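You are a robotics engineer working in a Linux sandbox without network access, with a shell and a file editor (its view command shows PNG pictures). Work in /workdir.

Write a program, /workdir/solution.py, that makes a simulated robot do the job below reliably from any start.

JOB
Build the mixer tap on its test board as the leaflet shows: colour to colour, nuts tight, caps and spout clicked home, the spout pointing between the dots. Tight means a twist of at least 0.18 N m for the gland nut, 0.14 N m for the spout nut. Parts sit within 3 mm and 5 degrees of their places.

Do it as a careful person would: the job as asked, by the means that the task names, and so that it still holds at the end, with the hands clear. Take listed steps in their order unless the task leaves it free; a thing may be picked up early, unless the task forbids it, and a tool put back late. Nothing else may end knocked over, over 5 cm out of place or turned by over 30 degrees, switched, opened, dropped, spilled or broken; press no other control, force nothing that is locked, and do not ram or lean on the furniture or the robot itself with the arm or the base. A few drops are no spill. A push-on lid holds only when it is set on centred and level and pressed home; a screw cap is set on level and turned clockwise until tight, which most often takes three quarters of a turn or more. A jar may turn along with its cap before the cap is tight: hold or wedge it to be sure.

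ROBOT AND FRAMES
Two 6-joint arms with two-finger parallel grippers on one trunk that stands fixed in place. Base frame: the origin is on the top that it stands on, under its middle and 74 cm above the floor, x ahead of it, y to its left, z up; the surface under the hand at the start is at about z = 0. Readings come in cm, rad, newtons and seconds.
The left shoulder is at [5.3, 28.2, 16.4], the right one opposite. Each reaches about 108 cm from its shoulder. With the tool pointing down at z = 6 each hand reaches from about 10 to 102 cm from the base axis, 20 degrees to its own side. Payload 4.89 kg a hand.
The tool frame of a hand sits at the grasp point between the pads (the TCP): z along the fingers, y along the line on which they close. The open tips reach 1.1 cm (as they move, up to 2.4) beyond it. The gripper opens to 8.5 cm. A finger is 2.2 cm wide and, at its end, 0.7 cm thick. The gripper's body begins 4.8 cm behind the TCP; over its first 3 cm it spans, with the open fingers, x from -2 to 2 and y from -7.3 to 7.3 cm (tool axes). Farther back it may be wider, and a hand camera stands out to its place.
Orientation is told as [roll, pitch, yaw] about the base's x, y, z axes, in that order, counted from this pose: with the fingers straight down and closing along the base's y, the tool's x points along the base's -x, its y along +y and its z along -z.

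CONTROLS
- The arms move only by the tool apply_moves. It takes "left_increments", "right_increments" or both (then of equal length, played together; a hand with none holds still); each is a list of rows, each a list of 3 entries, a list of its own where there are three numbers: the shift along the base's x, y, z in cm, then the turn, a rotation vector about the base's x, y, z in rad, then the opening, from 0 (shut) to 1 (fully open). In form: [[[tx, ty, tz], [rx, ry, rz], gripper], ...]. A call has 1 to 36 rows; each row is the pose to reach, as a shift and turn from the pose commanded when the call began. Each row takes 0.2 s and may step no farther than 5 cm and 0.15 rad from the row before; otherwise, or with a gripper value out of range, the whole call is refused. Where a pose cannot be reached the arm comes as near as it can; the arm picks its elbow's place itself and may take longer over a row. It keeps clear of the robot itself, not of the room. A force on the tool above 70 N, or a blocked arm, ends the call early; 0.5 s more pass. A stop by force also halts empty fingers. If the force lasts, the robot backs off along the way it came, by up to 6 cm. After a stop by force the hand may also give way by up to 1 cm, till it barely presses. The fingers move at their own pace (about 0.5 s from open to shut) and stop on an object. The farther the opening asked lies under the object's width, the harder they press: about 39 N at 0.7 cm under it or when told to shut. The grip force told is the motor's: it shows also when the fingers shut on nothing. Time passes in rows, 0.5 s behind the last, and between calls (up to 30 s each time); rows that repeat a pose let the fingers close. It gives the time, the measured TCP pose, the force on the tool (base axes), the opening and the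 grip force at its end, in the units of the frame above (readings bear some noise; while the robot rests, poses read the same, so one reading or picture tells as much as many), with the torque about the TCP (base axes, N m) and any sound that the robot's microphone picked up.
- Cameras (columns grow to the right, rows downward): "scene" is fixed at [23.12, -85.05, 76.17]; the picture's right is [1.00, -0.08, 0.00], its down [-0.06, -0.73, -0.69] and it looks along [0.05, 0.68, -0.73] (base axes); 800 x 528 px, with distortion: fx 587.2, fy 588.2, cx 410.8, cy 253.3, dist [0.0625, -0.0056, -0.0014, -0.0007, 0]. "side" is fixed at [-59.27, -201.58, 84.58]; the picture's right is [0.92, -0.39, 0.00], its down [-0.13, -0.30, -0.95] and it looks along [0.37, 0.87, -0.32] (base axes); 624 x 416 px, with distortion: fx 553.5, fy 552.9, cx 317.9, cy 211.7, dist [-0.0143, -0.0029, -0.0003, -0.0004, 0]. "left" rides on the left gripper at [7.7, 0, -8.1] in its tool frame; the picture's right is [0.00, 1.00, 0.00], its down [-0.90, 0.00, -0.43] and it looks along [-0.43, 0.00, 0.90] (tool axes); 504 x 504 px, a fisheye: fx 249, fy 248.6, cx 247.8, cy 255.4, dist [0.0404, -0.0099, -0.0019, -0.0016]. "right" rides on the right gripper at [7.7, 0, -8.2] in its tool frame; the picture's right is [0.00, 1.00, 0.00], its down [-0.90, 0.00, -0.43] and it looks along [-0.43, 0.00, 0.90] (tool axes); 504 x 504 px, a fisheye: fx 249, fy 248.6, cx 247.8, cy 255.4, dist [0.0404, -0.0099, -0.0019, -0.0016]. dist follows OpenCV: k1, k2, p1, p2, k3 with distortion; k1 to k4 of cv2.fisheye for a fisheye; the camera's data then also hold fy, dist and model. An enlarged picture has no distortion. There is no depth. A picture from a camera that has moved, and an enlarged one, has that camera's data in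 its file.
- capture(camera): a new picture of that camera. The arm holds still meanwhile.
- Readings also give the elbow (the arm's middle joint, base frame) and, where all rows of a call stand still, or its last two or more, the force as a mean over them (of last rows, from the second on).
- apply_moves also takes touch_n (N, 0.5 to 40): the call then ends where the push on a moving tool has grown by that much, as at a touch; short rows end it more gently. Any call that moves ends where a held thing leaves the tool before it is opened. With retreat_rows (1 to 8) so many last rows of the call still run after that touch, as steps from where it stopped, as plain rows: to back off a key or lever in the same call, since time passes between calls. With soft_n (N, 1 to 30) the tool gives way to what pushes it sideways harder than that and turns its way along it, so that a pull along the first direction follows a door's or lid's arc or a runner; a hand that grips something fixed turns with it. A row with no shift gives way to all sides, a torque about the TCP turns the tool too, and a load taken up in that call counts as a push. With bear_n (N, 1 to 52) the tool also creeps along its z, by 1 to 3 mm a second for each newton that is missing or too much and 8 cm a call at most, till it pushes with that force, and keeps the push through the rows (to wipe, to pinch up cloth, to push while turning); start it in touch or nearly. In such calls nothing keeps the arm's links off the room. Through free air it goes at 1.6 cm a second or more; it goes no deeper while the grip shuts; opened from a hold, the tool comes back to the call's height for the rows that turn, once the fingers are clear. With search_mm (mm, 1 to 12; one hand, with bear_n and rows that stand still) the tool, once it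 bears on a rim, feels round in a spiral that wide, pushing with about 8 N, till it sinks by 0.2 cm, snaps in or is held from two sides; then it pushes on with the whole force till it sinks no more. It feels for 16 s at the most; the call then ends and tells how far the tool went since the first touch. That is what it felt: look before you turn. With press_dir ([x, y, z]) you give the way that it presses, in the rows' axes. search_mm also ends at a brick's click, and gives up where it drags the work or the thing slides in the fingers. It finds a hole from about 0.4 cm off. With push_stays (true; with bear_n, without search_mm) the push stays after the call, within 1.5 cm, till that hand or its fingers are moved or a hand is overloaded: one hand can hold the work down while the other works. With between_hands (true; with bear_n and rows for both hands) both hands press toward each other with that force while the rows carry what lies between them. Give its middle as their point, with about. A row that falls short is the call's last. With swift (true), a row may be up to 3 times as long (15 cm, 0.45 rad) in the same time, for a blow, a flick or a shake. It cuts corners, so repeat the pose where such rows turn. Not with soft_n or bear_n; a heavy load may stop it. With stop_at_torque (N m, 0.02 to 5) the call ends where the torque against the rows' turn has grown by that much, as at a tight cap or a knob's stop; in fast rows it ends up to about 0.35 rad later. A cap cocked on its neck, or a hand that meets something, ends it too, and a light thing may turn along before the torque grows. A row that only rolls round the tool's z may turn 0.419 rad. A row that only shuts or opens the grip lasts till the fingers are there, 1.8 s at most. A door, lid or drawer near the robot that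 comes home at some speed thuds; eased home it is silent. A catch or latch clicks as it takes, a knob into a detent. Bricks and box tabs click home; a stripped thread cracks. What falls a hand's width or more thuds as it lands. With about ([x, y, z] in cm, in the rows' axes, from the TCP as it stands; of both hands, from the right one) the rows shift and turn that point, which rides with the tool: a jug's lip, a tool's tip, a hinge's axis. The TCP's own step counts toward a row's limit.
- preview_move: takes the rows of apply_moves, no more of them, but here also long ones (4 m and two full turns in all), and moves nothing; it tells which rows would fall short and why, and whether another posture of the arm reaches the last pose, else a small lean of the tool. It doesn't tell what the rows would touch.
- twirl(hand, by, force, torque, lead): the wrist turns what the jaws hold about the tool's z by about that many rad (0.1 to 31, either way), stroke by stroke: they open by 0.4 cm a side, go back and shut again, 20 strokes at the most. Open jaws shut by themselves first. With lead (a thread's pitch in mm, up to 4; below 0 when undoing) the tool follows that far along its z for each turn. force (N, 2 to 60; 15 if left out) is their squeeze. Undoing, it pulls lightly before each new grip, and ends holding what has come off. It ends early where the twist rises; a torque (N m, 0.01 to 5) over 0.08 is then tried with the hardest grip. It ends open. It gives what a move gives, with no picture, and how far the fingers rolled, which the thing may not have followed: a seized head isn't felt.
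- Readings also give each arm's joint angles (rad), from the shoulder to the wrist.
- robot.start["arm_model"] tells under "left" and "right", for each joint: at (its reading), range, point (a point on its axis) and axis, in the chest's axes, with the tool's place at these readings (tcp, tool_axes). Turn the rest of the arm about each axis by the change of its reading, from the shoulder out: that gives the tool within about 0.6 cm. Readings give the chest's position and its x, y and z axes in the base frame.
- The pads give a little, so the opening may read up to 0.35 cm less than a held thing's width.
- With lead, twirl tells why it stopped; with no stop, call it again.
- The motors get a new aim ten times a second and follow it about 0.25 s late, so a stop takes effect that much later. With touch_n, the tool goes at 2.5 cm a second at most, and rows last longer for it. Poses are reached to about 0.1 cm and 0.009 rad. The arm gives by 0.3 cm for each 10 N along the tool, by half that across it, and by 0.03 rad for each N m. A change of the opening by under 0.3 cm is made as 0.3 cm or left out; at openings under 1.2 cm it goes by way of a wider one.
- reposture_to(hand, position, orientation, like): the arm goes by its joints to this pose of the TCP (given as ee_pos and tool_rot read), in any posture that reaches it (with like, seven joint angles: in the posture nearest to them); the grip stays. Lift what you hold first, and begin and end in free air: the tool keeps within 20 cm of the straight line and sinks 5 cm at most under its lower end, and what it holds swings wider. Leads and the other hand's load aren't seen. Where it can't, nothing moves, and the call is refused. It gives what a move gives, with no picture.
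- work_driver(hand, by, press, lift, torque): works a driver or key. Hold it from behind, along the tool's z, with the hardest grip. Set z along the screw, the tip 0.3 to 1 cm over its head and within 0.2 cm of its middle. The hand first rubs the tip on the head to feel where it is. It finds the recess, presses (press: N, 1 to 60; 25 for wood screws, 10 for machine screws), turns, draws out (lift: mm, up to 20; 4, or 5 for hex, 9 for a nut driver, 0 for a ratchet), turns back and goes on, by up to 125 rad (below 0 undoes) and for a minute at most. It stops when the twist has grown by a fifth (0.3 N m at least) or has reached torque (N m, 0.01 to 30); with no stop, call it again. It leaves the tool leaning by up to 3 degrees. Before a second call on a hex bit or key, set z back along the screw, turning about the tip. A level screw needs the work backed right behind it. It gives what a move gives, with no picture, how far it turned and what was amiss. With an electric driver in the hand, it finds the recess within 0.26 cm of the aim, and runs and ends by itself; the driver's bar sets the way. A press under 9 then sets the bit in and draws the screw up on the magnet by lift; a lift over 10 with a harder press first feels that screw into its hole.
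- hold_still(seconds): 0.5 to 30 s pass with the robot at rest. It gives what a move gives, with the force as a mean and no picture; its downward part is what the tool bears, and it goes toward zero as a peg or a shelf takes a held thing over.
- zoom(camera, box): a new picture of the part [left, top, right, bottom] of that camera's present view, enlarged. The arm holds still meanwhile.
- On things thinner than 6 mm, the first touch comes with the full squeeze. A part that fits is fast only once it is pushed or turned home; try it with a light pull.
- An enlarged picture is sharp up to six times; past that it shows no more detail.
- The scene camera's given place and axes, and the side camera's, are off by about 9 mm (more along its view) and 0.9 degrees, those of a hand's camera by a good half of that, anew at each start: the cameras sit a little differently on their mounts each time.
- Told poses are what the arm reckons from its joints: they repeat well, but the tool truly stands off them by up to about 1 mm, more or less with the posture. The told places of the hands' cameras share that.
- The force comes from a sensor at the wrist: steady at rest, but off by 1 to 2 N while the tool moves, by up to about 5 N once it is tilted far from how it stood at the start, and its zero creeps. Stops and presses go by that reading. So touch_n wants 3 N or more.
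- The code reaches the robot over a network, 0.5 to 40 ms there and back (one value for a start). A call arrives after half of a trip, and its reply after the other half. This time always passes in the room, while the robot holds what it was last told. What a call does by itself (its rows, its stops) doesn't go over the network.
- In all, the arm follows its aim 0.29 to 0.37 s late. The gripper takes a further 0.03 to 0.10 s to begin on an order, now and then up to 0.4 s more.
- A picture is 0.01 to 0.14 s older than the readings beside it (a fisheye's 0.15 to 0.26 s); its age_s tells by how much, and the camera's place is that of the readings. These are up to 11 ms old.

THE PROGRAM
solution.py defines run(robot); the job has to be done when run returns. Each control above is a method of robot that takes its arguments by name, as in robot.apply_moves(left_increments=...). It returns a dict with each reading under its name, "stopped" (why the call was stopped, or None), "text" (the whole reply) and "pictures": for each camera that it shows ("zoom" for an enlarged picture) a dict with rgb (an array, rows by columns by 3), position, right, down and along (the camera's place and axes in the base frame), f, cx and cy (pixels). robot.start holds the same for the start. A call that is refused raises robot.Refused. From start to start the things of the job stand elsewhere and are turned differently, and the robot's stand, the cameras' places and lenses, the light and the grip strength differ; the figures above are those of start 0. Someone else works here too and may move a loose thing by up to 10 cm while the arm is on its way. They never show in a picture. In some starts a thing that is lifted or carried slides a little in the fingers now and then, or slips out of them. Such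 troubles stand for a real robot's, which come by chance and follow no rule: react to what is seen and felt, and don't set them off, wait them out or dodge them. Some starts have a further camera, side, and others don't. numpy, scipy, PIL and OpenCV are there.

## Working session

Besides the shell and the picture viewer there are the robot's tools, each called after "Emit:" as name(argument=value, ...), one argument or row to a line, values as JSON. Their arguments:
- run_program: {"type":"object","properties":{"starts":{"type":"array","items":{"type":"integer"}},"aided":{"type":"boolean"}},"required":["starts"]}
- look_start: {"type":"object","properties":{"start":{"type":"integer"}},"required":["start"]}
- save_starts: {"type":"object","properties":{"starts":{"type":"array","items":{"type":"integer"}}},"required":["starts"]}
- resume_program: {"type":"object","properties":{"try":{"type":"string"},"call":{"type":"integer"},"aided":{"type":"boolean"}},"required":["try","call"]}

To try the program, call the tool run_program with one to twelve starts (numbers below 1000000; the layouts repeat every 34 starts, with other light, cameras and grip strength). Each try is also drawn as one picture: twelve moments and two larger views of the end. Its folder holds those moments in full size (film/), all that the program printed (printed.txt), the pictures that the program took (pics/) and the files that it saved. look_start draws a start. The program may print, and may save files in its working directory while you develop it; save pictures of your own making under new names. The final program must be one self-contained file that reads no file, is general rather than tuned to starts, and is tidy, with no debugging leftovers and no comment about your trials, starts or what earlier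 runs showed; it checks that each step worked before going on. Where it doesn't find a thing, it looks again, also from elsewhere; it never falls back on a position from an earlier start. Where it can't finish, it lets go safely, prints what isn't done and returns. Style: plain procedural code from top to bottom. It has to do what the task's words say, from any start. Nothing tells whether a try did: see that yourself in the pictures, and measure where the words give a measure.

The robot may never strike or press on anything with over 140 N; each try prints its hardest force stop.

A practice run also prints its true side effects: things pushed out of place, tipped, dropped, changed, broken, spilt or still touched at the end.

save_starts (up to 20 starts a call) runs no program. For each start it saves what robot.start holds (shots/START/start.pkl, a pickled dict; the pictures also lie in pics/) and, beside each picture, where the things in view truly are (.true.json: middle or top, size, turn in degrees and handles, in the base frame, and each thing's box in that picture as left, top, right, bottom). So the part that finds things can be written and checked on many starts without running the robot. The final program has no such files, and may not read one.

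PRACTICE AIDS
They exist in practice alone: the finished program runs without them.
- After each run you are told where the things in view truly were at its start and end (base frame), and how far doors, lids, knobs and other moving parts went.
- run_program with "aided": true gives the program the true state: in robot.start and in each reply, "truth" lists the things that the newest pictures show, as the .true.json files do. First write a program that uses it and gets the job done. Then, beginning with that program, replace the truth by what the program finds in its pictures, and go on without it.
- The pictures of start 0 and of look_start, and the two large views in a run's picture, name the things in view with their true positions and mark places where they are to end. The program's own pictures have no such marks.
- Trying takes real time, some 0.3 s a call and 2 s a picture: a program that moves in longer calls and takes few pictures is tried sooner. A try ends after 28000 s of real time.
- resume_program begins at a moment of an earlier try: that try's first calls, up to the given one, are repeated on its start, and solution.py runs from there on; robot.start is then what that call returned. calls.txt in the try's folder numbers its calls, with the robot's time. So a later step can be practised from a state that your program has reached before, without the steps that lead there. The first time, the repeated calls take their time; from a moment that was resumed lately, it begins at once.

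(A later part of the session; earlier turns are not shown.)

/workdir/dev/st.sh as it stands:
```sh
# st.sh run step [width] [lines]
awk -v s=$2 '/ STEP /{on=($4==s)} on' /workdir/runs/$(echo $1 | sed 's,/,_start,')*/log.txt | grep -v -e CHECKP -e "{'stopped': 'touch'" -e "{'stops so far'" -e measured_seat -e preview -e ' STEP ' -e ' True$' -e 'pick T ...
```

```bash
cd /workdir; cat src/h_build.py
```

```text
# ---------------------------------------------------------------- fitting a part

# over, base: the shape that marks the part's place, and the height of its foot; the rest are heights of the part's
# foot: entry where it meets the tap, caught where it can no longer fall off, seat where it ends.
# fingers, press: the gap and the force with which the finger tips press it home.
Place = namedtuple("Place", "over base entry caught seat fingers press")
PLACES = {
    "wall rose": Place("union", BOARD_TOP, 6.4, 2.1, 1.8, 2.9, 15),
    "union seal": Place("union", BOARD_TOP, 6.4, 6.2, 5.0, 1.6, 25),
    "mixer body": Place("union", BOARD_TOP, 6.4, 3.9, 3.6, 1.4, 30),
    "cartridge": Place("end column", 3.6, 9.8, 9.58, 7.0, 0.0, 45),
    "gland nut": Place("end column", 3.6, 14.0, 9.9, 9.2, None, None),
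    "spout bush": Place("middle column", 3.6, 9.8, 9.62, 7.4, 1.0, 45),
    "spout ring": Place("spout bush", 7.4, 10.6, 10.42, 9.8, 2.5, 15),
    "spout nut": Place("spout bush", 7.4, 10.6, 9.9, 9.2, None, None),
    "valve cover": Place("gland nut", 9.2, 14.0, 9.8, 9.5, 1.6, 15),
    "cross lever": Place("stem", 7.0, 14.0, 11.8, 11.5, 1.1, 15),
    "index cap": Place("stem", 7.0, 14.0, 13.75, 13.4, 0.0, 50),
    "spout": Place("spout nut", 9.2, 11.2, 8.6, 8.17, None, None),
}
# the leaflet's order: each part, its side (red 1, middle 0, blue -1) and, where it matters, its colour
STEPS = [
    ("wall rose", 1, None), ("wall rose", -1, None), ("union seal", 1, None), ("union seal", -1, None),
    ("mixer body", 0, None), ("cartridge", 1, "red"), ("cartridge", -1, "blue"),
    ("gland nut", 1, None), ("gland nut", -1, None), ("spout bush", 0, None), ("spout ring", 0, None),
    ("spout nut", 0, None), ("valve cover", 1, None), ("valve cover", -1, None),
    ("cross lever", 1, None), ("cross lever", -1, None), ("index cap", 1, "red"), ("index cap", -1, "blue"),
    ("spout", 0, None),
]
# how far the hand may lean while it fits these parts
STEEPEST = {"mixer body": 0.3, "union seal": 0.3, "index cap": 0.3, "cartridge": 0.3, "spout": 0.8}
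PUSH_FITS = ("union seal", "cartridge", "spout bush", "index cap")
TWISTS = {"gland nut": 0.3, "spout nut": 0.25}  # N m, safely over what counts as tight


def planned_seat(kind, side):
    yaw = PI if kind == "spout" else -S["red side"] * PI / 2
    return on_board(0, side * S["red side"] * SPAN, PLACES[kind].seat, yaw)


def tool_for(seat, hold, height):
    """The tool pose that has the held part over its seat, with its foot at this height."""
    return chain((np.r_[seat[0][:2], height], seat[1]), inverse(hold))


def best_spin(hand, kind, seat, hold, parking):
    """The turn of the part about its axis that leaves the hand most room at the seat; None if none does."""
    count = {"mixer body": 1, "spout": 1, "cross lever": 2}.get(kind, 24)
    spins = [(np.zeros(3), turn(2 * PI * k / count * Z)) for k in range(count)]
    heights = PLACES[kind].caught, PLACES[kind].entry + 2
    tools = [tool_for(chain(seat, spin), hold, height) for height in heights for spin in spins]
    free = pose_clearance(hand, tools, GRIPS[kind].open, obstacles(hand, on_axis(seat), parking)).reshape(2, -1).min(0)
    merits = [min(room, 2) - 0.3 * abs(polar(hand, tool)[5]) - 9 * (room < 0.1) for room, tool in zip(free, tools)]
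    return spins[np.argmax(merits)] if free.max() >= 0.1 else None


def on_axis(seat):
    """The body and the parts that are fitted on the same axis as this seat."""
    return [thing for thing in S["things"] if thing.get("fitted")
            and (thing["kind"] == "mixer body" or length((thing["pose"][0] - seat[0])[:2]) < 1)]


def spin_to_carry(hand, thing, grasp, seat, parking):
    """The best spin at the seat for a thing in this grasp; None if there is no way to fetch it and carry it there."""
    kind, hold, hover = thing["kind"], chain(inverse(grasp), thing["pose"]), hover_over(thing, grasp)
    spin = best_spin(hand, kind, seat, hold, parking)
    if not spin or not has_route(hand, S["aim"][hand], hover, GRIPS[kind].open, obstacles(hand, (), parking)):
        return None
    S["load"][hand] = balls_of(solids_of(thing["shape"], hold)) + [0, 0, 0, 0.25]
    goal = tool_for(chain(seat, spin), hold, PLACES[kind].entry + 1.5)
    clear = has_route(hand, hover, goal, GRIPS[kind].width, obstacles(hand, [thing], parking))
    S["load"][hand] = np.zeros((0, 4))
    return spin if clear else None


def can_work(hand, seat, parking):
    """Whether the hand can come straight down over the seat."""
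    solids = obstacles(hand, on_axis(seat), parking)
    return any(has_route(hand, S["aim"][hand], (seat[0] + 8 * Z, axes), 2, solids)
               for axes in uprights_at(hand, seat[0]))


def plans(things, seat, failed=()):
    """Yields the ways to bring one of these things to the seat, the easiest first: (thing, hand, way to grasp it,
    spin at the seat, parking of the other hand). Ways like those that have failed count as harder."""
    options = []
    for hand in SIDE if things else ():
        if not can_swing(hand, swung_to(hand, 40, 0), swung_to(hand, 40, 2), solids_of(things[0]["shape"], seat)):
            continue  # the part would shut this arm in, where it is in the other's way
        away = length(S["aim"][hand][0] - seat[0]) > length(S["aim"][OTHER[hand]][0] - seat[0])
        for rank, parking in enumerate(parkings(OTHER[hand])):
            if not can_work(hand, seat, parking):
                continue
            ways = [(merit, thing, way) for thing in things for merit, way in grasp_options(hand, thing, parking)
                    if abs(way[1]) <= STEEPEST.get(thing["kind"], 0.5)]
            for merit, thing, way in ways:
                doubt = sum(0.15 + 0.3 * (abs(wrap(way[0] - yaw)) < 0.5) for other, yaw in failed if other == hand)
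                merit += min(thing["fit"], 0.7) - 0.25 * away - 0.05 * rank - doubt
                options.append((merit, thing, hand, way, parking))
            if max([merit for merit, _, _ in ways], default=0) > 1 and rank > 0:
                break
    for _, thing, hand, way, parking in sorted(options, key=lambda option: -option[0])[:200]:
        spin = spin_to_carry(hand, thing, grasp_pose(thing, *way), seat, parking)
        if spin:
            yield thing, hand, way, spin, parking


def choose(things, seat, failed):
    """The first plan that the arms can follow, with the other hand parked for it; or None."""
    for thing, hand, way, spin, parking in islice(plans(things, seat, failed), 40):
        if park(OTHER[hand], [parking]):
            grasp = grasp_pose(thing, *way)
            if S["jaws"][hand] != GRIPS[thing["kind"]].open:
                set_jaws(hand, GRIPS[thing["kind"]].open)
            if way_to(hand, hover_over(thing, grasp), grasp):
                return thing, hand, way, spin
    return None


def out_of_reach(first):
    """The loose parts of the steps from this one on that couldn't be fetched once the tap has grown to their turn."""
    things, stuck = S["things"], []
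    for index, (kind, side, colour) in list(enumerate(STEPS))[first:]:
        used = {earlier for earlier, _, _ in STEPS[:index]} - {kind}
        S["things"] = [thing for thing in things if thing["kind"] not in used]
        S["things"] += [{"kind": earlier, "shape": SHAPES[earlier], "pose": planned_seat(earlier, end), "fitted": True}
                        for earlier, end, _ in STEPS[:index]]
        if side < 1 or colour:
            stuck += [thing for thing in loose(kind, colour)
                      if tilt(thing["pose"]) < 0.1 and not next(plans([thing], planned_seat(kind, side)), None)]
    S["things"] = things
    return stuck


def lay_out(first):
    """Moves the parts that would come to be out of reach to free spots, while that can still be done."""
    for _ in range(3):
        for hand in SIDE:
            park(hand)
        if not any([move_aside(thing) for thing in out_of_reach(first) if thing["kind"] != "spout"]):
            break


def measured_seat(hand, kind, seat, axes):
    """The seat as close pictures of the tap show it; None if they don't."""
    place, found = PLACES[kind], []
    for along in (SPAN, -SPAN) if kind == "mixer body" else (0,):
        shape, foot = SHAPES[place.over], np.r_[seat[0][:2], place.base] + along * seat[1][:, 0]
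        picture = look_down_on(hand, foot + height_of(shape) * Z, 2.7, axes)
        if picture is None:
            return None
        pose, fit = slide_match(shape, (foot, EYE), picture, 0.5)
        if fit < 0.3:
            return None
        found.append(refine(shape, pose, [picture])[0][0])
    axes = turn(heading(found[0] - found[1]) * Z) if len(found) > 1 else seat[1]
    return np.r_[np.mean(found, 0)[:2], place.seat], axes


def still_held(hand, thing):
    """Checks that the thing is in the fingers, and notes how a picture shows it to sit there."""
    hold, fit = swing_seen(hand, thing) if thing["kind"] == "spout" else hold_seen(hand, thing)
    S["slipped"] |= fit < 0.2 and S["reading"][hand + "_grip_force"] < 0.7
    if not holding(hand) or fit < 0.2:
        return holding(hand) and thing["kind"] in SOFT
    thing["hold"] = hold
    top = chain(hold, (height_of(thing["shape"]) * Z, EYE))[0][2]
    S["slipped"] |= thing["kind"] == "union seal" and top > tip_reach(finger_gap(hand)) + 0.1
    return not S["slipped"]


def set_on(hand, thing, seat, offsets):
    """Lowers the held part onto the tap, at one offset after the other, till it is caught. Tells whether it is."""
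    place = PLACES[thing["kind"]]
    lowest = 5.7 if thing["kind"] == "union seal" else place.seat - 0.3
    height = place.entry
    for offset in offsets:
        aim = shifted(seat, offset)
        straight(hand, tool_for(aim, thing["hold"], height + 0.3), 0.7)
        straight(hand, tool_for(aim, thing["hold"], lowest), 0.15, touch_n=4)
        height = chain(told_pose(hand), thing["hold"])[0][2]
        if height > place.caught:
            height = place.caught - 0.15 + push(hand, tool_for(aim, thing["hold"], place.caught - 0.15)[0][2], 10)
        if height <= place.caught or S["slipped"]:
            return not S["slipped"]
        straight(hand, tool_for(aim, thing["hold"], height + 0.3), 0.3)
    straight(hand, tool_for(seat, thing["hold"], place.entry + 1.5), 0.5)
    return False


def tighten(hand, thing):
    """Screws the held nut on till the twist has risen to what it needs. Tells whether it did."""
    rise(hand, -0.1)
    tight = False
    for _ in range(3):
        stop = act("twirl", hand=hand, by=24, force=20, torque=TWISTS[thing["kind"]], lead=1.5)["stopped"]
        tight = "rose to the torque" in (stop or "")
        if tight:
            break
    S["aim"][hand], S["jaws"][hand] = told_pose(hand), finger_gap(hand)
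    return tight


def click_home(hand, spout, seat):
    """Swings the held spout round as its seat asks and pushes it down. Tells whether it has clicked."""
    now = chain(S["aim"][hand], spout["hold"])
    goal = np.r_[seat[0][:2], now[0][2]], seat[1]
    if length(rotvec(now[1] @ goal[1].T)) > 0.02:
        follow(hand, [chain(blend(now, goal, share), inverse(spout["hold"])) for share in np.linspace(0, 1, 30)])
    push(hand, tool_for(seat, spout["hold"], seat[0][2] - 2)[0][2], 20 if "snap" in S["heard"] else 56)
    return "snap" in S["heard"]


def press_home(hand, thing, seat):
    """Presses on the part with the finger tips. Tells whether they came down to where its top belongs."""
    place = PLACES[thing["kind"]]
    top = np.r_[seat[0][:2], place.seat + height_of(thing["shape"]) + tip_reach(place.fingers)]
    set_jaws(hand, place.fingers)
    if not any(travel(hand, (top + (place.entry - place.seat + 1.5) * Z, axes)) for axes in uprights_at(hand, top)):
        return False
    hover = S["aim"][hand]
    straight(hand, (top, hover[1]), 0.2, touch_n=3)
    short = push(hand, top[2], place.press)
    if thing["kind"] in SOFT:
        set_jaws(hand, place.fingers + 1.5)
    straight(hand, hover, 1.0)
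    return abs(short) < 0.2


def seated(hand, thing, seat):
    """Measures the fitted part from two sides and tells whether it is at its seat."""
    expected = {**thing, "pose": seat}
    pictures = views_of(hand, *focus_of(expected), 2)
    if len(pictures) < 2:
        return False
    pose, fit = measure(expected, pictures, 0.4)
    turned_by = length(rotvec(pose[1] @ seat[1].T))
    return fit > 0.3 and length(pose[0] - seat[0]) < 0.27 and turned_by < 0.07


def deliver(hand, thing, seat):
    """Carries the held part to its seat and sets it on, or else puts it back. Tells whether it is on."""
    for offsets in ([0], [0, *circle(0.12, 0)[::4]], circle(0.25, 0)[2::4]):
        if not (holding(hand) and travel(hand, tool_for(seat, thing["hold"], PLACES[thing["kind"]].entry + 1.5))
                and still_held(hand, thing)):
            break
        if set_on(hand, thing, seat, offsets):
            return True
    put_back(hand, thing)
    return False


def rests_on(thing, seat):
    """Whether the loose part rests squarely on its seat, so that it only has to be fixed there."""
    askew = thing["kind"] in ("mixer body", "cross lever") and abs(thing["pose"][1][:, 0] @ seat[1][:, 1]) > 0.06
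    return tilt(thing["pose"]) < 0.1 and length((thing["pose"][0] - seat[0])[:2]) < 0.3 and not askew


def take_on_tap(hand, thing):
    """Takes hold of a part that sits on the tap, squarely from above. Tells whether it did."""
    set_jaws(hand, GRIPS[thing["kind"]].open)
    for yaw in [0] if thing["kind"] in LONG else [heading(-axes[:, 0]) for axes in uprights_at(hand, thing["pose"][0])]:
        grasp = grasp_pose(thing, yaw)
        if travel(hand, hover_over(thing, grasp, 3)) and straight(hand, grasp, 0.4, touch_n=5):
            set_jaws(hand, GRIPS[thing["kind"]].shut)
            take_hold(hand, thing)
            return True
    return False


def secure(hand, thing, seat):
    """Fixes a part that has been set on the tap, and lets go. Tells whether it sits as it should."""
    kind, place, fixed = thing["kind"], PLACES[thing["kind"]], True
    if S["held"][hand] and not place.press:
        off_axis = length(thing["hold"][0][:2]) > 0.15 or thing["hold"][1][2, 2] > -0.999
        if off_axis if kind in TWISTS else thing["hold"][1][2, 2] > -0.98:
            let_go(hand, thing)
            for picture in views_of(hand, *focus_of(thing), 1) if kind == "spout" else ():
                thing["pose"] = spin_match(thing["shape"], (np.r_[seat[0][:2], thing["pose"][0][2]], EYE), picture)
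    if not (place.press or S["held"][hand] or take_on_tap(hand, thing)):
        return False
    if kind in TWISTS:
        fixed = tighten(hand, thing)
    elif kind == "spout":
        seat = seat[0], planned_seat(kind, 0)[1]
        fixed = click_home(hand, thing, seat)
    elif S["held"][hand] and kind in ("cartridge", "spout bush", "index cap"):
        push(hand, tool_for(seat, thing["hold"], place.seat)[0][2], 20)
    if S["held"][hand]:
        let_go(hand, thing)
    if kind in PUSH_FITS:
        fixed = press_home(hand, thing, seat)
    if fixed and not seated(hand, thing, seat):
        fixed = bool(place.press) and press_home(hand, thing, seat) and seated(hand, thing, seat)
    if fixed:
        thing.update(pose=seat, fitted=True)
    return fixed


def fit_part(hand, thing, seat, origin, taken):
    """Sets a part that has been taken on its seat and fixes it. Where it wasn't taken, or that goes wrong, finds
    the part again, and fixes it if it has come to rest on its seat."""
    if not (taken and deliver(hand, thing, seat) and secure(hand, thing, seat)):
        thing = look_round(hand, thing, origin)
        if thing and rests_on(thing, seat):
            secure(hand, thing, seat)


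def raise_spout(spout):
    """Takes the fallen spout from the side and stands it in the tap. Tells whether there was a way."""
    origin, grip, riser = place_of(spout), GRIPS["spout"], spout["pose"][1][:, 2]
    grasps = [grasp for _, grasp, _ in side_grasps(spout, 0, 0) if -0.9 < grasp[1][:, 0] @ riser < -0.65]
    for yaw, hand, grasp in product((PI, 2.3, -2.3, 1.5, -1.5), nearest_hands(origin), grasps):
        seat = on_board(0, 0, PLACES["spout"].seat, yaw)
        for parking in parkings(OTHER[hand]):
            if (pose_clearance(hand, [grasp], grip.open, obstacles(hand, [spout], parking))[0] > 0.1
                    and spin_to_carry(hand, spout, grasp, seat, parking) and park(OTHER[hand], [parking])
                    and way_to(hand, hover_over(spout, grasp), grasp)):
                set_jaws(hand, grip.open)
                seat = measured_seat(hand, "spout", seat, S["aim"][hand][1])
                if seat:
                    fit_part(hand, spout, seat, origin, take_as_it_lies(hand, spout, grasp, grip.shut))
                return True
    return False


def make_room(things):
    """Brings one of these parts to where it can be taken, or else moves a neighbour that is in the way."""
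    movable = [thing for thing in things if thing["kind"] != "spout" or tilt(thing["pose"]) > 0.1]
    return (any(raise_spout(thing) for thing in movable if thing["kind"] == "spout")
            or any(map(move_aside, movable)) or any(map(nudge, movable))
            or any(map(move_aside, neighbours(things[0]))))


def do_step(kind, side, colour):
    """Fetches a part and fits it, starting over where that goes wrong. Tells whether it is fitted."""
    planned, tries, S["heard"], S["shifts"] = planned_seat(kind, side), [], "", 0
    if kind == "mixer body":
        lay_out(STEPS.index((kind, side, colour)) + 1)
    for _ in range(14):
        if not (loose(kind, colour) or search(kind, colour)):
            return False
        choice = choose([thing for thing in loose(kind, colour) if tilt(thing["pose"]) < 0.1], planned, tries)
        if choice:
            thing, hand, way, spin = choice
            tries.append((hand, way[0]))
            hold, origin = chain(inverse(grasp_pose(thing, *way)), thing["pose"]), place_of(thing)
            yaw = heading(-tool_for(chain(planned, spin), hold, 0)[1][:, 0])
            seat = measured_seat(hand, kind, planned, upright(yaw))
            if seat:
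                fit_part(hand, thing, chain(seat, spin), origin, pick(hand, thing, way))
        elif not make_room(loose(kind, colour)):
            return False
        if any(thing["kind"] == kind for thing in on_axis(planned)):
            return True
        if kind == "spout" and "snap" in S["heard"]:
            break
    return False
```

```bash
cd /workdir; cat src/i_run.py; cat src/a_head.py
```

```text
def run(robot):
    begin(robot)
    done = 0
    if survey():
        while done < len(STEPS) and do_step(*STEPS[done]):
            done += 1
    for hand in SIDE:
        park(hand)
    if done < len(STEPS):
        print("Not fitted:", ", ".join(kind for kind, _, _ in STEPS[done:]))
    else:
        print("The tap is built.")


"""Builds the mixer tap on its test board, following the leaflet.

Lengths are in cm, angles in rad. A pose is a pair (position, 3x3 axes). A part's own frame has its
origin in the middle of its foot and z up its axis.
"""
import re
from collections import namedtuple
from itertools import islice, product

import cv2
import numpy as np
from scipy.optimize import least_squares
from scipy.spatial.distance import cdist
from scipy.spatial.transform import Rotation

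S = {}  # what is known during a run: robot, readings, commanded poses, pictures and found things

PI = np.pi
EYE = np.eye(3)
X, Y, Z = EYE
DOWN = np.diag([-1.0, 1.0, -1.0])
HALF_TURN = np.zeros(3), np.diag([-1.0, -1.0, 1.0])
SIDE = {"left": 1, "right": -1}
OTHER = {"left": "right", "right": "left"}


# ---------------------------------------------------------------- geometry

def turn(vector):
    return Rotation.from_rotvec(vector).as_matrix()


def rotvec(axes):
    return Rotation.from_matrix(axes).as_rotvec()


def wrap(angle):
    return (angle + PI) % (2 * PI) - PI


def length(vector):
    return np.linalg.norm(vector, axis=-1)


def unit(vector):
    return vector / (length(vector)[..., None] + 1e-12)


def heading(vector):
    return np.arctan2(vector[1], vector[0])


def circle(radius, height):
    return turn(np.arange(24)[:, None] * PI / 12 * Z) @ [radius, 0, height]


def chain(outer, inner):
    return outer[0] + outer[1] @ inner[0], outer[1] @ inner[1]


def inverse(pose):
    return -pose[1].T @ pose[0], pose[1].T


def shifted(pose, shift):
    return pose[0] + shift, pose[1]


def blend(start, goal, share):
    return start[0] + share * (goal[0] - start[0]), turn(share * rotvec(goal[1] @ start[1].T)) @ start[1]


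def tilt(pose):
    return np.arccos(np.clip(pose[1][2, 2], -1, 1))
```

```bash
cd /workdir/dev; cp ../solution.py ../keep/sol061.py; cp -r ../src ../keep/src061; sh st.sh 061/67 18 220 50; echo ------; sh st.sh 061/87 18 220 40
```

```text
[860 p165] choose (sspou(35.7,49.2 y-0 0.57) left (0 0 0 0) ([0.00 0.00 0.00] <0.0 0.0 0.0>))
[872 p168] measure (([35.97 49.46 0.30] <0.5 1.5 0.0>) 0.57)
[880 p169] swing_seen (([-0.11 0.06 15.01] d<-0.0 1.0 -0.2>) 0.45) nominal ([0.00 0.00 15.01] d<0.0 1.5 -0.0>) g 1.83 45.20
[880 p169] still_held True ([-0.11 0.06 15.01] d<-0.0 1.0 -0.2>)
[885 p169]  push 23.46 10 -> 2.60 26.06:4 26.06:9 26.06:-0
[887 p169] !! set_on False
[890 p170] swing_seen (([-0.12 -0.03 15.01] d<0.0 1.0 0.1>) 0.48) nominal ([-0.11 0.06 15.01] d<-0.0 1.0 -0.2>) g 1.83 45.30
[890 p170] still_held True ([-0.12 -0.03 15.01] d<0.0 1.0 0.1>)
[895 p170]  push 23.46 10 -> 2.61 26.07:4 26.07:9 26.07:0
[901 p170]  push 23.46 10 -> 2.60 26.06:4 26.06:9 26.06:-0
[907 p170]  push 23.46 10 -> 2.61 26.07:5 26.07:10 26.07:-0
[913 p170]  push 23.46 10 -> 2.61 26.07:4 26.07:9 26.07:-0
[919 p170]  push 23.46 10 -> 2.59 26.05:5 26.05:9 26.05:-1
[925 p170]  push 23.46 10 -> 2.59 26.05:5 26.05:10 26.05:-0
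[931 p170]  push 23.46 10 -> 2.60 26.06:4 26.06:9 26.06:0
[933 p170] !! set_on False
[936 p171] swing_seen (([-0.10 0.05 15.01] d<-0.0 1.1 -0.2>) 0.47) nominal ([-0.12 -0.03 15.01] d<0.0 1.0 0.1>) g 1.83 44.90
[936 p171] still_held True ([-0.10 0.05 15.01] d<-0.0 1.1 -0.2>)
[941 p171]  push 23.46 10 -> 2.60 26.06:5 26.06:10 26.06:0
[947 p171]  push 23.46 10 -> 2.61 26.07:4 26.06:9 26.07:-0
[953 p171]  push 23.46 10 -> 2.57 26.03:4 26.02:9 26.03:2
[959 p171]  push 23.46 10 -> 2.58 26.04:4 26.04:9 26.04:-1
[965 p171]  push 23.46 10 -> 2.60 26.06:4 26.06:9 26.06:-1
[971 p171]  push 23.46 10 -> 2.62 26.08:4 26.08:9 26.08:-0
[973 p171] !! set_on False
[980 p171]  push 15.61 10 -> 2.58 18.19:5 18.18:10 18.19:-0
[981 p171] !! l apply [36.08 49.47 18.08] F [0.10 0.80 -0.60] g 3.56 {'heard': 'thud'}
[982 p171] put_back None
[982 p171] !! deliver False
[987 p173] find_spout None
[991 p175] find_spout None
[995 p177] find_spout None
[998 p178] find_spout None
[1001 p179] find_spout None
[1010 p182] examine sspou(77.2,76.7 y144 tilt91 0.71) [62.93 74.16 1.00] 0.00 (27.77 0.71)
[1010 p182] look_round sspou(77.2,76.7 y144 tilt91 0.71)
[1010 p182] choose None
[1029 p185] swing_seen (([6.19 0.02 8.36] d<90.1 0.1 44.5>) 0.52) nominal ([6.25 0.00 8.31] d<90.0 0.0 45.0>) g 1.83 44.50
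[1029 p185] still_held True ([6.19 0.02 8.36] d<90.1 0.1 44.5>)
[1052 p186]   l apply [31.72 4.98 22.74] F [1.90 3.90 25.90] g 1.83 {'heard': 'snap'}
[1053 p186]  push 21.18 56 -> 1.57 23.41:5 23.39:11 23.38:17 23.37:24 23.35:28 23.33:33 22.74:26 22.75:1
[1061 p188] measure (([31.50 4.96 8.17] <-179.5 0.0 0.0>) 0.58)
[1061 p188] ALL DONE
------
[1090 p246] choose (sspou(25.9,44.3 y-1 0.56) right (1.57 -0.60 0 -4.00) ([0.00 0.00 0.00] <0.0 0.0 0.0>))
[1101 p249] measure (([26.16 44.58 0.30] <-0.4 1.5 0.0>) 0.51)
[1111 p250] swing_seen (([4.86 0.25 10.21] d<91.4 2.5 32.2>) 0.49) nominal ([5.21 0.00 10.02] d<90.8 1.2 34.4>) g 1.82 43.80
[1111 p250] still_held True ([4.86 0.25 10.21] d<91.4 2.5 32.2>)
[1116 p250]  push 19.68 10 -> 2.49 22.17:5 22.17:11 22.17:-1
[1118 p250] !! set_on False
[1121 p251] swing_seen (([4.86 0.27 10.21] d<91.4 2.6 32.3>) 0.33) nominal ([4.86 0.25 10.21] d<91.4 2.5 32.2>) g 1.82 43.30
[1121 p251] still_held True ([4.86 0.27 10.21] d<91.4 2.6 32.3>)
[1126 p251]  push 19.68 10 -> 2.51 22.19:5 22.19:11 22.19:-1
[1132 p251]  push 19.68 10 -> 2.51 22.18:5 22.18:11 22.19:-1
[1138 p251]  push 19.68 10 -> 2.53 22.21:4 22.21:10 22.21:-1
[1144 p251]  push 19.68 10 -> 2.51 22.19:4 22.19:10 22.19:-2
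[1150 p251]  push 19.68 10 -> 2.48 22.16:4 22.16:11 22.16:-1
[1156 p251]  push 19.68 10 -> 2.48 22.16:4 22.16:10 22.16:-2
[1162 p251]  push 19.68 10 -> 2.49 22.17:5 22.17:11 22.17:-1
[1164 p251] !! set_on False
[1167 p252] swing_seen (([4.93 0.29 10.17] d<91.5 2.7 32.7>) 0.32) nominal ([4.86 0.27 10.21] d<91.4 2.6 32.3>) g 1.82 44.60
[1167 p252] still_held True ([4.93 0.29 10.17] d<91.5 2.7 32.7>)
[1172 p252]  push 19.67 10 -> 2.51 22.18:5 22.18:11 22.18:-1
[1178 p252]  push 19.67 10 -> 2.53 22.18:5 22.20:11 22.20:-1
[1184 p252]  push 19.67 10 -> 2.50 22.17:4 22.16:10 22.17:-1
[1190 p252]  push 19.67 10 -> 2.48 22.15:5 22.15:10 22.15:-1
[1205 p252]  push 19.67 10 -> -0.10 21.92:2 21.46:-2 21.40:1 21.01:-1 20.76:-2 20.48:-2 20.26:-2 20.02:-2 19.93:3 19.65:3 19.58:8 19.57:-1
[1222 p253]   r apply [21.66 0.04 23.21] F [-0.20 -2.40 19.50] g 1.82 {'heard': 'snap'}
[1223 p253]  push 21.18 56 -> 2.02 23.31:3 23.28:8 23.26:15 23.21:20 23.20:1
[1231 p255] measure (([21.56 0.08 8.17] <179.6 0.0 0.0>) 0.57)
[1231 p255] ALL DONE
```

```bash
cd /workdir/dev; sh st.sh 061/132 6 220 40; echo ------; sh st.sh 061/75 9 220 30; ls ../runs/061_start67; ls ../runs/061_start67/film
```

```text
[625 p148] choose (b.ccart(35.6,-15.9 0.78) left (5.30 0 0 0) ([0.00 0.00 0.00] <75.0 0.0 0.0>))
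[634 p151] measure (([35.67 -15.99 0.04] <0.0 0.0 0.0>) 0.75)
[641 p152] hold_seen (([0.00 0.00 6.96] d<-56.3 0.0 0.0>) 0.62) nominal ([0.00 0.00 6.96] d<-56.3 0.0 0.0>) g 0.80 43.80
[641 p152] still_held True ([0.00 0.00 6.96] d<-56.3 0.0 0.0>)
[659 p152]  push 13.96 20 -> -0.01 16.45:5 16.26:6 16.03:6 15.94:10 15.62:8 15.50:9 15.23:10 15.02:10 14.79:10 14.54:10 14.26:9 13.98:10 13.96:14 13.96:20 13.95:24 13.95:1
[662 p152]   no travel left ([16.49 -27.48 20.68] d<-71.3 0.0 0.0>)
[662 p152]   no travel left ([16.49 -27.48 20.68] d<-70.4 0.0 0.0>)
[662 p152]   no travel left ([16.49 -27.48 20.68] d<15.5 0.0 0.0>)
[662 p152]   no travel left ([16.49 -27.48 20.68] d<-156.4 0.0 0.0>)
[662 p152]   no travel left ([16.49 -27.48 20.68] d<90.0 0.0 0.0>)
[662 p152]   no travel left ([16.49 -27.48 20.68] d<129.2 0.0 0.0>)
[662 p152] !! press_home False
[662 p152] !! secure False
[669 p154]   no travel left ([11.01 -35.01 17.40] d<-71.3 -0.1 0.1>)
[669 p154]   no travel left ([23.92 -37.59 17.42] d<-71.3 -0.1 0.1>)
[672 p155] examine b.ccart(16.5,-27.5 0.71) [16.53 -27.54 6.99] 7.00 (16.95 0.71)
[672 p155] look_round b.ccart(16.5,-27.5 0.71)
[673 p155]   no travel left ([16.49 -27.48 20.68] d<-71.3 0.0 0.0>)
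[673 p155]   no travel left ([16.49 -27.48 20.68] d<-70.4 0.0 0.0>)
[673 p155]   no travel left ([16.49 -27.48 20.68] d<15.5 0.0 0.0>)
[673 p155]   no travel left ([16.49 -27.48 20.68] d<-156.4 0.0 0.0>)
[673 p155]   no travel left ([16.49 -27.48 20.68] d<90.0 0.0 0.0>)
[673 p155]   no travel left ([16.49 -27.48 20.68] d<129.2 0.0 0.0>)
[673 p155] !! press_home False
[673 p155] !! secure False
[677 p155] choose (b.ccart(16.5,-27.5 0.71) left (4.71 0 0 0) ([0.00 0.00 0.00] <90.0 0.0 0.0>))
[686 p158] measure (([16.49 -27.51 6.93] <-25.5 0.0 0.0>) 0.66)
[693 p158] !! lift False
[693 p158] !! pick False 0.66
[700 p160]   no travel left ([8.91 -32.82 17.42] d<-90.0 0.0 0.0>)
[703 p161] examine b.ccart(16.5,-27.5 0.76) [16.51 -27.52 7.05] 7.04 (20.18 0.76)
[703 p161] look_round b.ccart(16.5,-27.5 0.76)
[718 p161]  push 16.38 45 -> -0.00 16.39:6 16.37:10 16.37:14 16.37:20 16.36:24 16.36:30 16.36:34 16.36:38 16.35:44 16.35:48 16.38:3
[725 p163] measure (([16.49 -27.47 7.01] <-0.1 0.0 0.0>) 0.67)
------
[542 p116] choose (sbush(35.8,-56.6 0.85) right (5.50 0 0 0) ([0.00 0.00 0.00] <180.0 0.0 0.0>))
[552 p119] measure (([35.85 -56.69 0.04] <0.0 0.0 0.0>) 0.47)
[560 p120] hold_seen (([0.00 0.00 4.29] d<-45.0 0.0 0.0>) 0.68) nominal ([0.00 0.00 4.29] d<-45.0 0.0 0.0>) g 2.38 36.90
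[560 p120] still_held True ([0.00 0.00 4.29] d<-45.0 0.0 0.0>)
[566 p120]  push 13.76 10 -> -0.04 13.97:5 13.73:8 13.73:12 13.72:3
[577 p120]  push 11.69 20 -> 0.55 13.72:7 13.72:13 13.53:16 13.50:20 13.35:22 13.10:22 12.82:22 12.61:22 12.36:22 12.24:26 12.24:1
[598 p120] !! r apply [31.28 -5.07 12.98] F [0.50 -0.50 0.20] g 1.99 {'stopped': 'the force on the tool passed its limit at 70 N (the readings are from after the stop)'}
[599 p120]  push 13.02 45 -> 0.06 14.78:5 14.77:13 14.77:18 14.72:24 14.59:27 14.42:27 14.22:28 13.94:28 13.74:28 13.44:28 13.21:28 13.05:31 13.05:37 13.04:42 12.98:0 13.08:0
[606 p122] measure (([31.49 -4.97 7.41] <90.0 0.0 0.0>) 0.57)
calls.txt
film
film.png
log.pkl
log.txt
pics
printed.txt
solution.py
00_0s.png
01_51s.png
02_101s.png
03_153s.png
04_261s.png
05_410s.png
06_642s.png
07_885s.png
08_1111s.png
09_1368s.png
10_1684s.png
11_2053s.png
```

```bash
cd /workdir; cat src/e_move.py src/g_pick.py
```

```text
# ---------------------------------------------------------------- moving and looking

SETTLE = 6  # rows at rest before the wrist stands still enough for a picture
PARKINGS = (2.4, 2.88, 2.0, 1.6, 1.2, 0.8, 0.4)  # the angles by which an idle arm may be swung outward


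def act(control, **arguments):
    """Calls one of the robot's controls and notes what it tells. A refusal counts as a stop."""
    try:
        reply = getattr(S["robot"], control)(**arguments)
    except S["robot"].Refused:
        reply = {"stopped": "refused"}
    if "left_ee_pos" in reply:
        S["reading"] = reply
    S["heard"] += reply.get("heard") or ""
    S["slipped"] |= "left the tool" in (reply.get("stopped") or "")
    return reply


def told_pose(hand):
    axes = Rotation.from_euler("xyz", S["reading"][hand + "_tool_rot"]).as_matrix() @ DOWN
    return np.array(S["reading"][hand + "_ee_pos"], float), axes


def told_camera(shot):
    axes = Rotation.from_matrix(np.transpose([shot["right"], shot["down"], shot["along"]])).as_matrix()
    return np.array(shot["position"], float), axes


def force(hand):
    return np.array(S["reading"][hand + "_ft_force"], float)


def finger_gap(hand):
    return S["reading"][hand + "_finger_gap"]


def nearest_hands(place):
    return sorted(SIDE, key=lambda hand: length(S["aim"][hand][0] - place))


def rows_for(hand, poses):
    place, axes = S["aim"][hand]
    rows, before = [], np.zeros(3)
    for goal, goal_axes in poses:
        spin = rotvec(goal_axes @ axes.T)
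        before = min((spin + laps * 2 * PI * unit(spin) for laps in (0, -1, 1)), key=lambda v: length(v - before))
        rows.append([(goal - place).tolist(), before.tolist(), float(np.clip(S["jaws"][hand] / 8.5, 0, 1))])
    return {hand + "_increments": rows}


def follow(hand, poses, settle=2, **options):
    """Takes the tool through the poses, one a row, and lets it settle. Tells whether it came through unhindered."""
    for first in range(0, len(poses), 22):
        part = poses[first:first + 22] + poses[-1:] * (settle if first + 22 >= len(poses) else 0)
        reply = act("apply_moves", **rows_for(hand, part), **options)
        if reply["stopped"] and "row's line" in reply["stopped"]:
            line = unit(part[-1][0] - S["aim"][hand][0])
            S["aim"][hand] = shifted(part[-1], line * ((told_pose(hand)[0] - part[-1][0]) @ line))
            return False
        if reply["stopped"] or any("out of reach" in key for key in reply):
            S["aim"][hand] = told_pose(hand)
            return False
        S["aim"][hand] = part[-1]
    if settle >= SETTLE:
        S["aim"][hand] = blend(S["aim"][hand], told_pose(hand), 0.25)
    return True


def straight(hand, goal, step=3.0, **options):
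    start = S["aim"][hand]
    count = int(max(length(goal[0] - start[0]) / step, length(rotvec(goal[1] @ start[1].T)) / 0.13)) + 1
    return follow(hand, [blend(start, goal, (row + 1) / count) for row in range(count)], **options)


def rise(hand, height, step=3.0, **options):
    return straight(hand, shifted(S["aim"][hand], height * Z), step, **options)


def push(hand, stop, limit):
    """Pushes down step by step, giving way sideways, till something snaps, the push reaches the limit or the TCP is
    well under the height stop. Eases off again and gives how far over that height it ended."""
    rest, snaps = force(hand), S["heard"].count("snap")
    for _ in range(40):
        give = np.clip(0.012 * (force(hand) - rest), -0.1, 0.1) * [1, 1, 0]
        moved = straight(hand, shifted(S["aim"][hand], give - 0.25 * Z), 0.13, settle=0)
        height = told_pose(hand)[0][2]
        if not moved or (force(hand) - rest)[2] > limit or height < stop - 0.3 or S["heard"].count("snap") > snaps:
            break
    rise(hand, max(height - S["aim"][hand][0][2] - 0.05, 0), 0.3)
    return told_pose(hand)[0][2] - stop


def set_jaws(hand, gap):
    S["jaws"][hand] = gap
    follow(hand, [S["aim"][hand]] * 2)
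    S["gap"][hand] = finger_gap(hand)
    if length(told_pose(hand)[0] - S["aim"][hand][0]) > 0.15:
        S["aim"][hand] = told_pose(hand)


def way_to(hand, goal, *onward):
    """The poses of a clear way to the goal that the arm can follow, and go on from to the onward poses; or None."""
    for waypoints in islice(routes(hand, S["aim"][hand], goal, S["gap"][hand], obstacles(hand)), 12):
        poses = list(zip(*arm_points(hand, through(waypoints, 3.6))[3:5]))
        some = poses[::-(len(poses) // 28 + 1)][::-1]
        shortfall = act("preview_move", **rows_for(hand, some + list(onward))).get(hand + " hand would fall short")
        if not shortfall:
            return poses
        row = min(int(re.search(r"\d+", shortfall)[0]), len(some))
        if length(some[row - 1][0] - goal[0]) < 6:
            break
    return None


def travel(hand, goal, *onward):
    """Takes the hand to a pose by a clear way, if it can go on to the onward poses. Tells whether it got there."""
    poses = way_to(hand, goal, *onward)
    return poses is not None and follow(hand, poses, SETTLE)


def look(hand, point, half):
    """An enlarged picture from the hand's camera that shows half cm around the point."""
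    eye, axes = chain(S["aim"][hand], S["mount"][hand])
    lens = S["lens"][hand]
    centre = (point - eye) @ axes
    right = unit(np.cross(Y, centre))
    down = unit(np.cross(centre, right))
    rays = unit(centre + half * np.array([right, -right, down, -down]))
    angle = np.arccos(rays[:, 2:])
    angle = angle * (1 + lens["dist"][0] * angle ** 2 + lens["dist"][1] * angle ** 4)
    pixels = unit(rays[:, :2]) * angle * lens["f"] + [lens["cx"], lens["cy"]]
    size = np.clip(np.ptp(pixels, axis=0).max() / 2, 42, 200)
    middle = np.clip(pixels.mean(0), size, 504 - size)
    box = np.r_[middle - size, middle + size].round().astype(int).tolist()
    shot = act("zoom", camera=hand, box=box)["pictures"]["zoom"]
    return {"rgb": np.asarray(shot["rgb"]), "f": shot["f"], "centre": np.array([shot["cx"], shot["cy"]]),
            "hand": hand, "told": told_camera(shot), "tool": told_pose(hand), "gap": S["gap"][hand],
            "at": np.array(point), "half": half, "edges": {}}


def upright(yaw):
    return turn(yaw * Z) @ DOWN


def uprights_at(hand, point):
    """Axes with the fingers straight down for work at this point: as the hand is turned now, and some easy ones."""
    now = heading(S["aim"][hand][1][:, 1]) - PI / 2
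    return [upright(yaw) for yaw in (now, *(polar(hand, (point, DOWN))[1] + np.array([0, 1.5, -1.5, 2.8, -2.8])))]


def eye_at(hand, eye, axes):
    """The tool pose with these axes that puts the hand's camera at the given place."""
    return eye - axes @ S["mount"][hand][0], axes


def swung_to(hand, radius, azimuth):
    """The pose high over the table with the arm swung outward by this angle."""
    tcp, axes = arm_points(hand, np.array([[radius, azimuth * SIDE[hand], 45.8, 0, 0, 0]]))[3:5]
    return tcp[0], axes[0]


def parkings(hand):
    """Yields the poses out of the way that this hand can get to, the handiest first."""
    for azimuth in PARKINGS:
        pose = swung_to(hand, 40, azimuth)
        if has_route(hand, S["aim"][hand], pose, S["gap"][hand], obstacles(hand)):
            yield pose


def park(hand, poses=None):
    """Takes the hand to the first of the poses that it can get to. Tells whether there was one."""
    return any(length(pose[0] - S["aim"][hand][0]) < 1 or travel(hand, pose) for pose in poses or parkings(hand))


def look_down_on(hand, point, half, axes):
    """A picture from straight over the point, or from as near that as the hand can go, with the tool turned much
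    like these axes if it can be. None if the hand can't get near."""
    stances = [upright(heading(-axes[:, 0])), axes] + uprights_at(hand, point)
    for asides in (((0, 0), (3, 0)), ((2, 5), (2, -5), (8, 6), (8, -6), (14, 0))):
        for stance, aside, height in product(stances, asides, (13.2, 16, 20, 26)):
            eye = point + max(height, 2 * half) * Z + upright(heading(-stance[:, 0])) @ np.r_[aside, 0]
            pose = eye_at(hand, eye, stance)
            if (unit(point - eye) @ stance @ S["mount"][hand][1][:, 2] > 0.64
                    and pose_clearance(hand, [pose], S["gap"][hand], obstacles(hand))[0] > 0.5 and travel(hand, pose)):
                return look(hand, point, half)
    return None


def views_of(hand, point, half, count):
    """Up to so many pictures of the point: one from above, the others aslant from different sides."""
    above = look_down_on(hand, point, half, uprights_at(hand, point)[0])
    pictures, start = [above] if above else [], S["aim"][hand]
    steps = circle(max(6.5, half), 0)[[2, 18, 10, 22, 6, 14, 0, 4, 8, 12, 16, 20]] @ start[1].T
    for step in np.vstack([steps + Z, 1.3 * steps + 8 * Z]):
        if not 0 < len(pictures) < count:
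            break
        pose = shifted(start, step)
        if min(length((picture["tool"][0] - pose[0])[:2]) for picture in pictures) > 6 and travel(hand, pose):
            picture = look(hand, point, half)
            if in_sight(picture, point + circle(0.4 * half, 0)).mean() > 0.7:
                pictures.append(picture)
    return pictures


# ---------------------------------------------------------------- picking up

# width: between the shut jaws; tips: height of the finger tips over the foot; shut, open: the gaps asked for;
# aside: from the part's axis to the TCP along the jaws (the soft ring is taken by its wall)
Grip = namedtuple("Grip", "width tips shut open aside", defaults=[0.0])
GRIPS = {
    "wall rose": Grip(5.6, 0.15, 4.6, 6.8), "union seal": Grip(2.2, 0.12, 2.2, 3.5),
    "mixer body": Grip(3.8, 3.0, 2.8, 5.0), "cartridge": Grip(0.8, 4.55, 0.0, 2.0),
    "gland nut": Grip(3.75, 0.25, 2.7, 4.9), "spout bush": Grip(2.36, 1.9, 1.3, 3.5),
    "spout ring": Grip(0.33, 0.35, 0.0, 1.4, 1.41), "spout nut": Grip(3.95, 0.5, 2.9, 5.1),
    "valve cover": Grip(4.55, 0.2, 3.5, 5.8), "cross lever": Grip(2.1, 0.3, 1.1, 3.3),
    "index cap": Grip(1.87, 0.25, 0.8, 3.1), "spout": Grip(1.85, 12.6, 0.0, 3.6),
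}
YAWS = {"spout": [0, PI / 2, -PI / 2], "mixer body": [0, PI],
        "cross lever": np.add.outer([0, PI], [0, 0.2, -0.2, 0.4, -0.4]).ravel()}


def grasp_pose(thing, yaw, lean=0.0, offset=0.0, higher=0.0):
    """The tool pose that takes a standing part, offset along the pads. A long part's own yaw is added."""
    grip = GRIPS[thing["kind"]]
    yaw += heading(thing["pose"][1][:, 0]) if thing["kind"] in LONG else 0
    axes = upright(yaw) @ turn(lean * Y)
    tips = grip.tips + higher + 1.1 * abs(np.sin(lean)) + offset * np.sin(lean)
    return thing["pose"][0] + tips * Z - axes @ [offset, grip.aside, tip_reach(grip.width)], axes


def hover_over(thing, grasp, extra=0.0):
    """Where the finger tips are clear of the thing: back along the tool, or more steeply if that lies nearly flat."""
    back = -grasp[1][:, 2]
    back = np.r_[back[:2] / max(back[2], 1.2 - back[2]), 1]
    return shifted(grasp, extra * Z + (height_of(thing["shape"]) - GRIPS[thing["kind"]].tips + 1.5) * back)


def lifted(thing, grasp):
    """Where the tool has drawn the thing clear: straight up out of its stand or off the tap, else the way it came."""
    if thing["kind"] == "spout" and tilt(thing["pose"]) < 0.1:
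        return shifted(grasp, 4.5 * thing["pose"][1][:, 2])
    return shifted(grasp, 5 * Z) if place_of(thing)[2] > 1.5 else hover_over(thing, grasp)


def manners(kind):
    """The (lean, offset, higher) of the grasps that suit a part, the plainest first."""
    if kind == "spout":
        return [(0, 0, 0), (-0.6, 0, -4.0), (-0.8, 0, -4.0)]
    if kind == "spout ring":  # a whole finger would wedge in it, so only its corner goes in
        return [(0.5, -1.0, 0), (-0.5, 1.0, 0)]
    plain = [(lean, offset, 0) for lean in (0, 0.15, -0.15, 0.3, -0.3, 0.5, -0.5, 0.7, -0.7, 0.9)
             for offset in (0, 0.6, -0.6) if 1.1 * abs(np.sin(lean)) + offset * np.sin(lean) < 0.4]
    return plain + [(1.1, -0.8, 0)] + [(0, 0, height_of(SHAPES[kind]) - 0.5 - GRIPS[kind].tips)] * ("nut" in kind)


def grasp_options(hand, thing, parking):
    """The ways (merit, (yaw, lean, offset, higher)) in which this hand has room to take the thing."""
    kind, options = thing["kind"], []
    solids = obstacles(hand, [thing], parking) + solids_of(thing["shape"][6:], thing["pose"])  # the spout's own neck
    yaws = YAWS.get(kind, np.arange(32) * PI / 16)
    for lean, offset, higher in manners(kind):
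        grasps = [grasp_pose(thing, yaw, lean, offset, higher) for yaw in yaws]
        poses = grasps + [hover_over(thing, grasp, extra) for extra in (0, 5) for grasp in grasps]
        free = pose_clearance(hand, poses, GRIPS[kind].open, solids).reshape(3, -1).min(0)
        awkward = 1.5 * abs(lean) + 0.4 * abs(offset) + 0.3 * bool(higher)
        for yaw, grasp, room in zip(yaws, grasps, free):
            if room > 0.1:
                askew = 0.08 * abs(polar(hand, grasp)[5]) + abs(np.sin(yaw)) * (kind in LONG)
                options.append((min(room, 1.0) + 0.1 * room - askew - awkward, (yaw, lean, offset, higher)))
        if not awkward and free.max() > 2.5:
            break
    return options


def measure(thing, pictures, reach):
    """Where a thing is, from two pictures of it: (pose, fit). The spout's chrome mirrors the table, which blurs
    its outline, so its foot is taken as known."""
    shape = thing["shape"]
    if thing["kind"] == "spout":
        foot = thing["pose"][0]
        pose = spin_match(shape, (foot, turn(STAND_PLAY * (foot[2] < 1) * Y)), pictures[0])
        return pose, min(slide_match(shape, pose, picture, 0.05)[1] for picture in pictures)
    first, fit = slide_match(shape, thing["pose"], pictures[0], reach)
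    ray = unit(focus_of(thing)[0] - camera(pictures[0])[0])
    sideways = unit(np.cross(ray, camera(pictures[1])[0] - camera(pictures[0])[0]))
    second, second_fit = slide_match(shape, first, pictures[1], 0.8, (ray, 0.15 * sideways))
    return refine(shape, second, pictures, EYE, (Z,) * (thing["kind"] in LONG))[0], min(fit, second_fit)


def shut_on(hand, kind):
    """Shuts the jaws on a part; on the soft seal so that it is held and yet stays round."""
    for _ in range(8):
        set_jaws(hand, GRIPS[kind].shut)
        if kind != "union seal" or abs(finger_gap(hand) - GRIPS[kind].shut) < 0.06:
            return
        set_jaws(hand, GRIPS[kind].width + 0.6)
    set_jaws(hand, GRIPS[kind].shut)


def holding(hand):
    """Whether the readings allow that the held thing is still in the fingers; a soft one hardly shows in the force."""
    squeezed = S["reading"][hand + "_grip_force"] > 2 or S["held"][hand]["kind"] in SOFT
    return squeezed and finger_gap(hand) > 0.15 and not S["slipped"]


def take_hold(hand, thing):
    """Notes that the thing rides with the hand from now on."""
    thing["taken at"], thing["hold"] = S["aim"][hand], chain(inverse(S["aim"][hand]), thing["pose"])
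    S["held"][hand], S["slipped"] = thing, False
    S["load"][hand] = balls_of(solids_of(thing["shape"], thing["hold"]))


def let_go(hand, thing):
    """Opens the jaws and lifts them clear of the thing."""
    grip = GRIPS[thing["kind"]]
    thing["pose"] = chain(told_pose(hand), thing["hold"])
    set_jaws(hand, finger_gap(hand) + grip.open - grip.width)
    S["held"][hand], S["load"][hand] = None, np.zeros((0, 4))
    straight(hand, hover_over(thing, S["aim"][hand]), 0.7)


def swing_seen(hand, spout):
    """How the spout hangs in the fingers, by a picture of its collar: (pose in the tool frame, fit)."""
    tool, foot = S["aim"][hand], spout["shape"][:2]
    pose = chain(tool, spout["hold"])
    collar, pivot = pose[0] + 3 * pose[1][:, 2], tool[0] + tool[1][:, 2]
    picture = look(hand, collar, 4)
    seen, fit = slide_match(foot, pose, picture, 2)
    shift = refine(foot, seen, [picture])[0][0] - pose[0]
    swing = turn(np.cross(unit(collar - pivot), unit(collar + shift - pivot)))
    return chain(inverse(tool), (pivot + swing @ (pose[0] - pivot), swing @ pose[1])), fit


def hold_seen(hand, thing):
    """How the thing sits between the fingers, by a picture: (pose in the tool frame, fit). That it has sunk or
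    swung there is believed only where that fits clearly better."""
    tool, kind, shape = S["aim"][hand], thing["kind"], thing["shape"]
    pose, jaws = chain(tool, thing["hold"]), tool[1][:, 1]
    picture = look(hand, *focus_of({**thing, "pose": pose}))
    level = unit(np.cross(jaws, Z))
    if kind == "spout ring":
        pose, fit = slide_match(shape, pose, picture, 0.4, (level, 0.3 * jaws))
    else:
        fit = slide_match(shape, pose, picture, 0.15, (level, jaws))[1]
        sunk = slide_match(shape, shifted(pose, -0.8 * Z), picture, 0.8, (Z, 0.2 * jaws))[0]
        guesses = [(pose[0] - depth * Z, pose[1] @ turn(yaw * Z)) for depth in (0, 0.4, 0.8, 1.2, 1.6)
                   for yaw in (np.arange(-4, 5) * 0.08 if kind in LONG else [0])]
        swung = best_match(shape, guesses, picture, 0.5, (level, 0.3 * jaws))[0]
        turns = (jaws,) * (kind not in SOFT) + (pose[1][:, 2],) * (kind in LONG)
        for moved in (sunk, refine(shape, swung, [picture], EYE, turns, (8, 5, 3, 2))[0]):
            better = slide_match(shape, moved, picture, 0.05, (level, jaws))[1]
            if better > max(fit + 0.15, 0.3):
                pose, fit = moved, better
    place, axes = chain(inverse(tool), pose)
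    return (np.r_[place[0], thing["hold"][0][1], place[2]], axes), fit


def lift(hand, thing):
    """Lifts the held thing clear, or lets go of it where it sticks to the tap, which would come along.
    Tells whether it came free."""
    grasp, rest = S["aim"][hand], force(hand)[2]
    if place_of(thing)[2] > 3 and thing["kind"] != "mixer body":
        rise(hand, 0.5, 0.15, settle=SETTLE)
        if force(hand)[2] < min(rest, 0) - 3.5:
            straight(hand, grasp, 0.15)
            let_go(hand, thing)
            return False
    straight(hand, lifted(thing, grasp), 0.7)
    return True


def pick(hand, thing, way):
    """Measures the thing closely, takes it and lifts it. Tells whether that worked."""
    kind, grip, floor = thing["kind"], GRIPS[thing["kind"]], thing["pose"][0][2]
    above = look_down_on(hand, *focus_of(thing), grasp_pose(thing, *way)[1])
    if above is None:
        return False
    seen = known("stand")[0] if kind == "spout" and floor < 1 else thing
    pose, fit = slide_match(seen["shape"], seen["pose"], above, 1.8)
    if fit < 0.35:
        return False
    seen["pose"] = refine(seen["shape"], pose, [above], turns=(Z,) * (seen["kind"] in LONG))[0]
    thing["pose"] = np.r_[seen["pose"][0][:2], floor], thing["pose"][1]
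    if not travel(hand, hover_over(thing, grasp_pose(thing, *way))):
        return False
    aslant = look(hand, *focus_of(thing))
    pose, fit = measure(thing, [above, aslant], 0.2)
    if fit < 0.3 or abs(pose[0][2] - floor) > 0.35:
        return False
    thing["pose"] = np.r_[pose[0][:2], floor], pose[1]
    if kind == "mixer body" and band_votes(aslant, pose) + band_votes(above, pose) <= 0:
        thing["pose"] = chain(thing["pose"], HALF_TURN)
        return False
    grasp = grasp_pose(thing, *way)
    hover = hover_over(thing, grasp)
    straight(hand, hover)
    if not straight(hand, grasp, 0.4, touch_n=5):
        straight(hand, hover)
        return False
    shut_on(hand, kind)
    take_hold(hand, thing)
    if not holding(hand) or abs(finger_gap(hand) - grip.width) > 0.3:
        let_go(hand, thing)
        return False
    return lift(hand, thing)


def set_down(hand, pose):
    if not straight(hand, pose, 0.3, touch_n=5) and holding(hand):
        push(hand, pose[0][2] + 0.3, 10)


def put_back(hand, thing):
    """Sets the held thing down where it was taken from, or failing that right below, and lets go."""
    if holding(hand) and travel(hand, lifted(thing, thing["taken at"])):
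        set_down(hand, thing["taken at"])
    elif holding(hand):
        set_down(hand, shifted(S["aim"][hand], -chain(S["aim"][hand], thing["hold"])[0] * Z))
    let_go(hand, thing)
```

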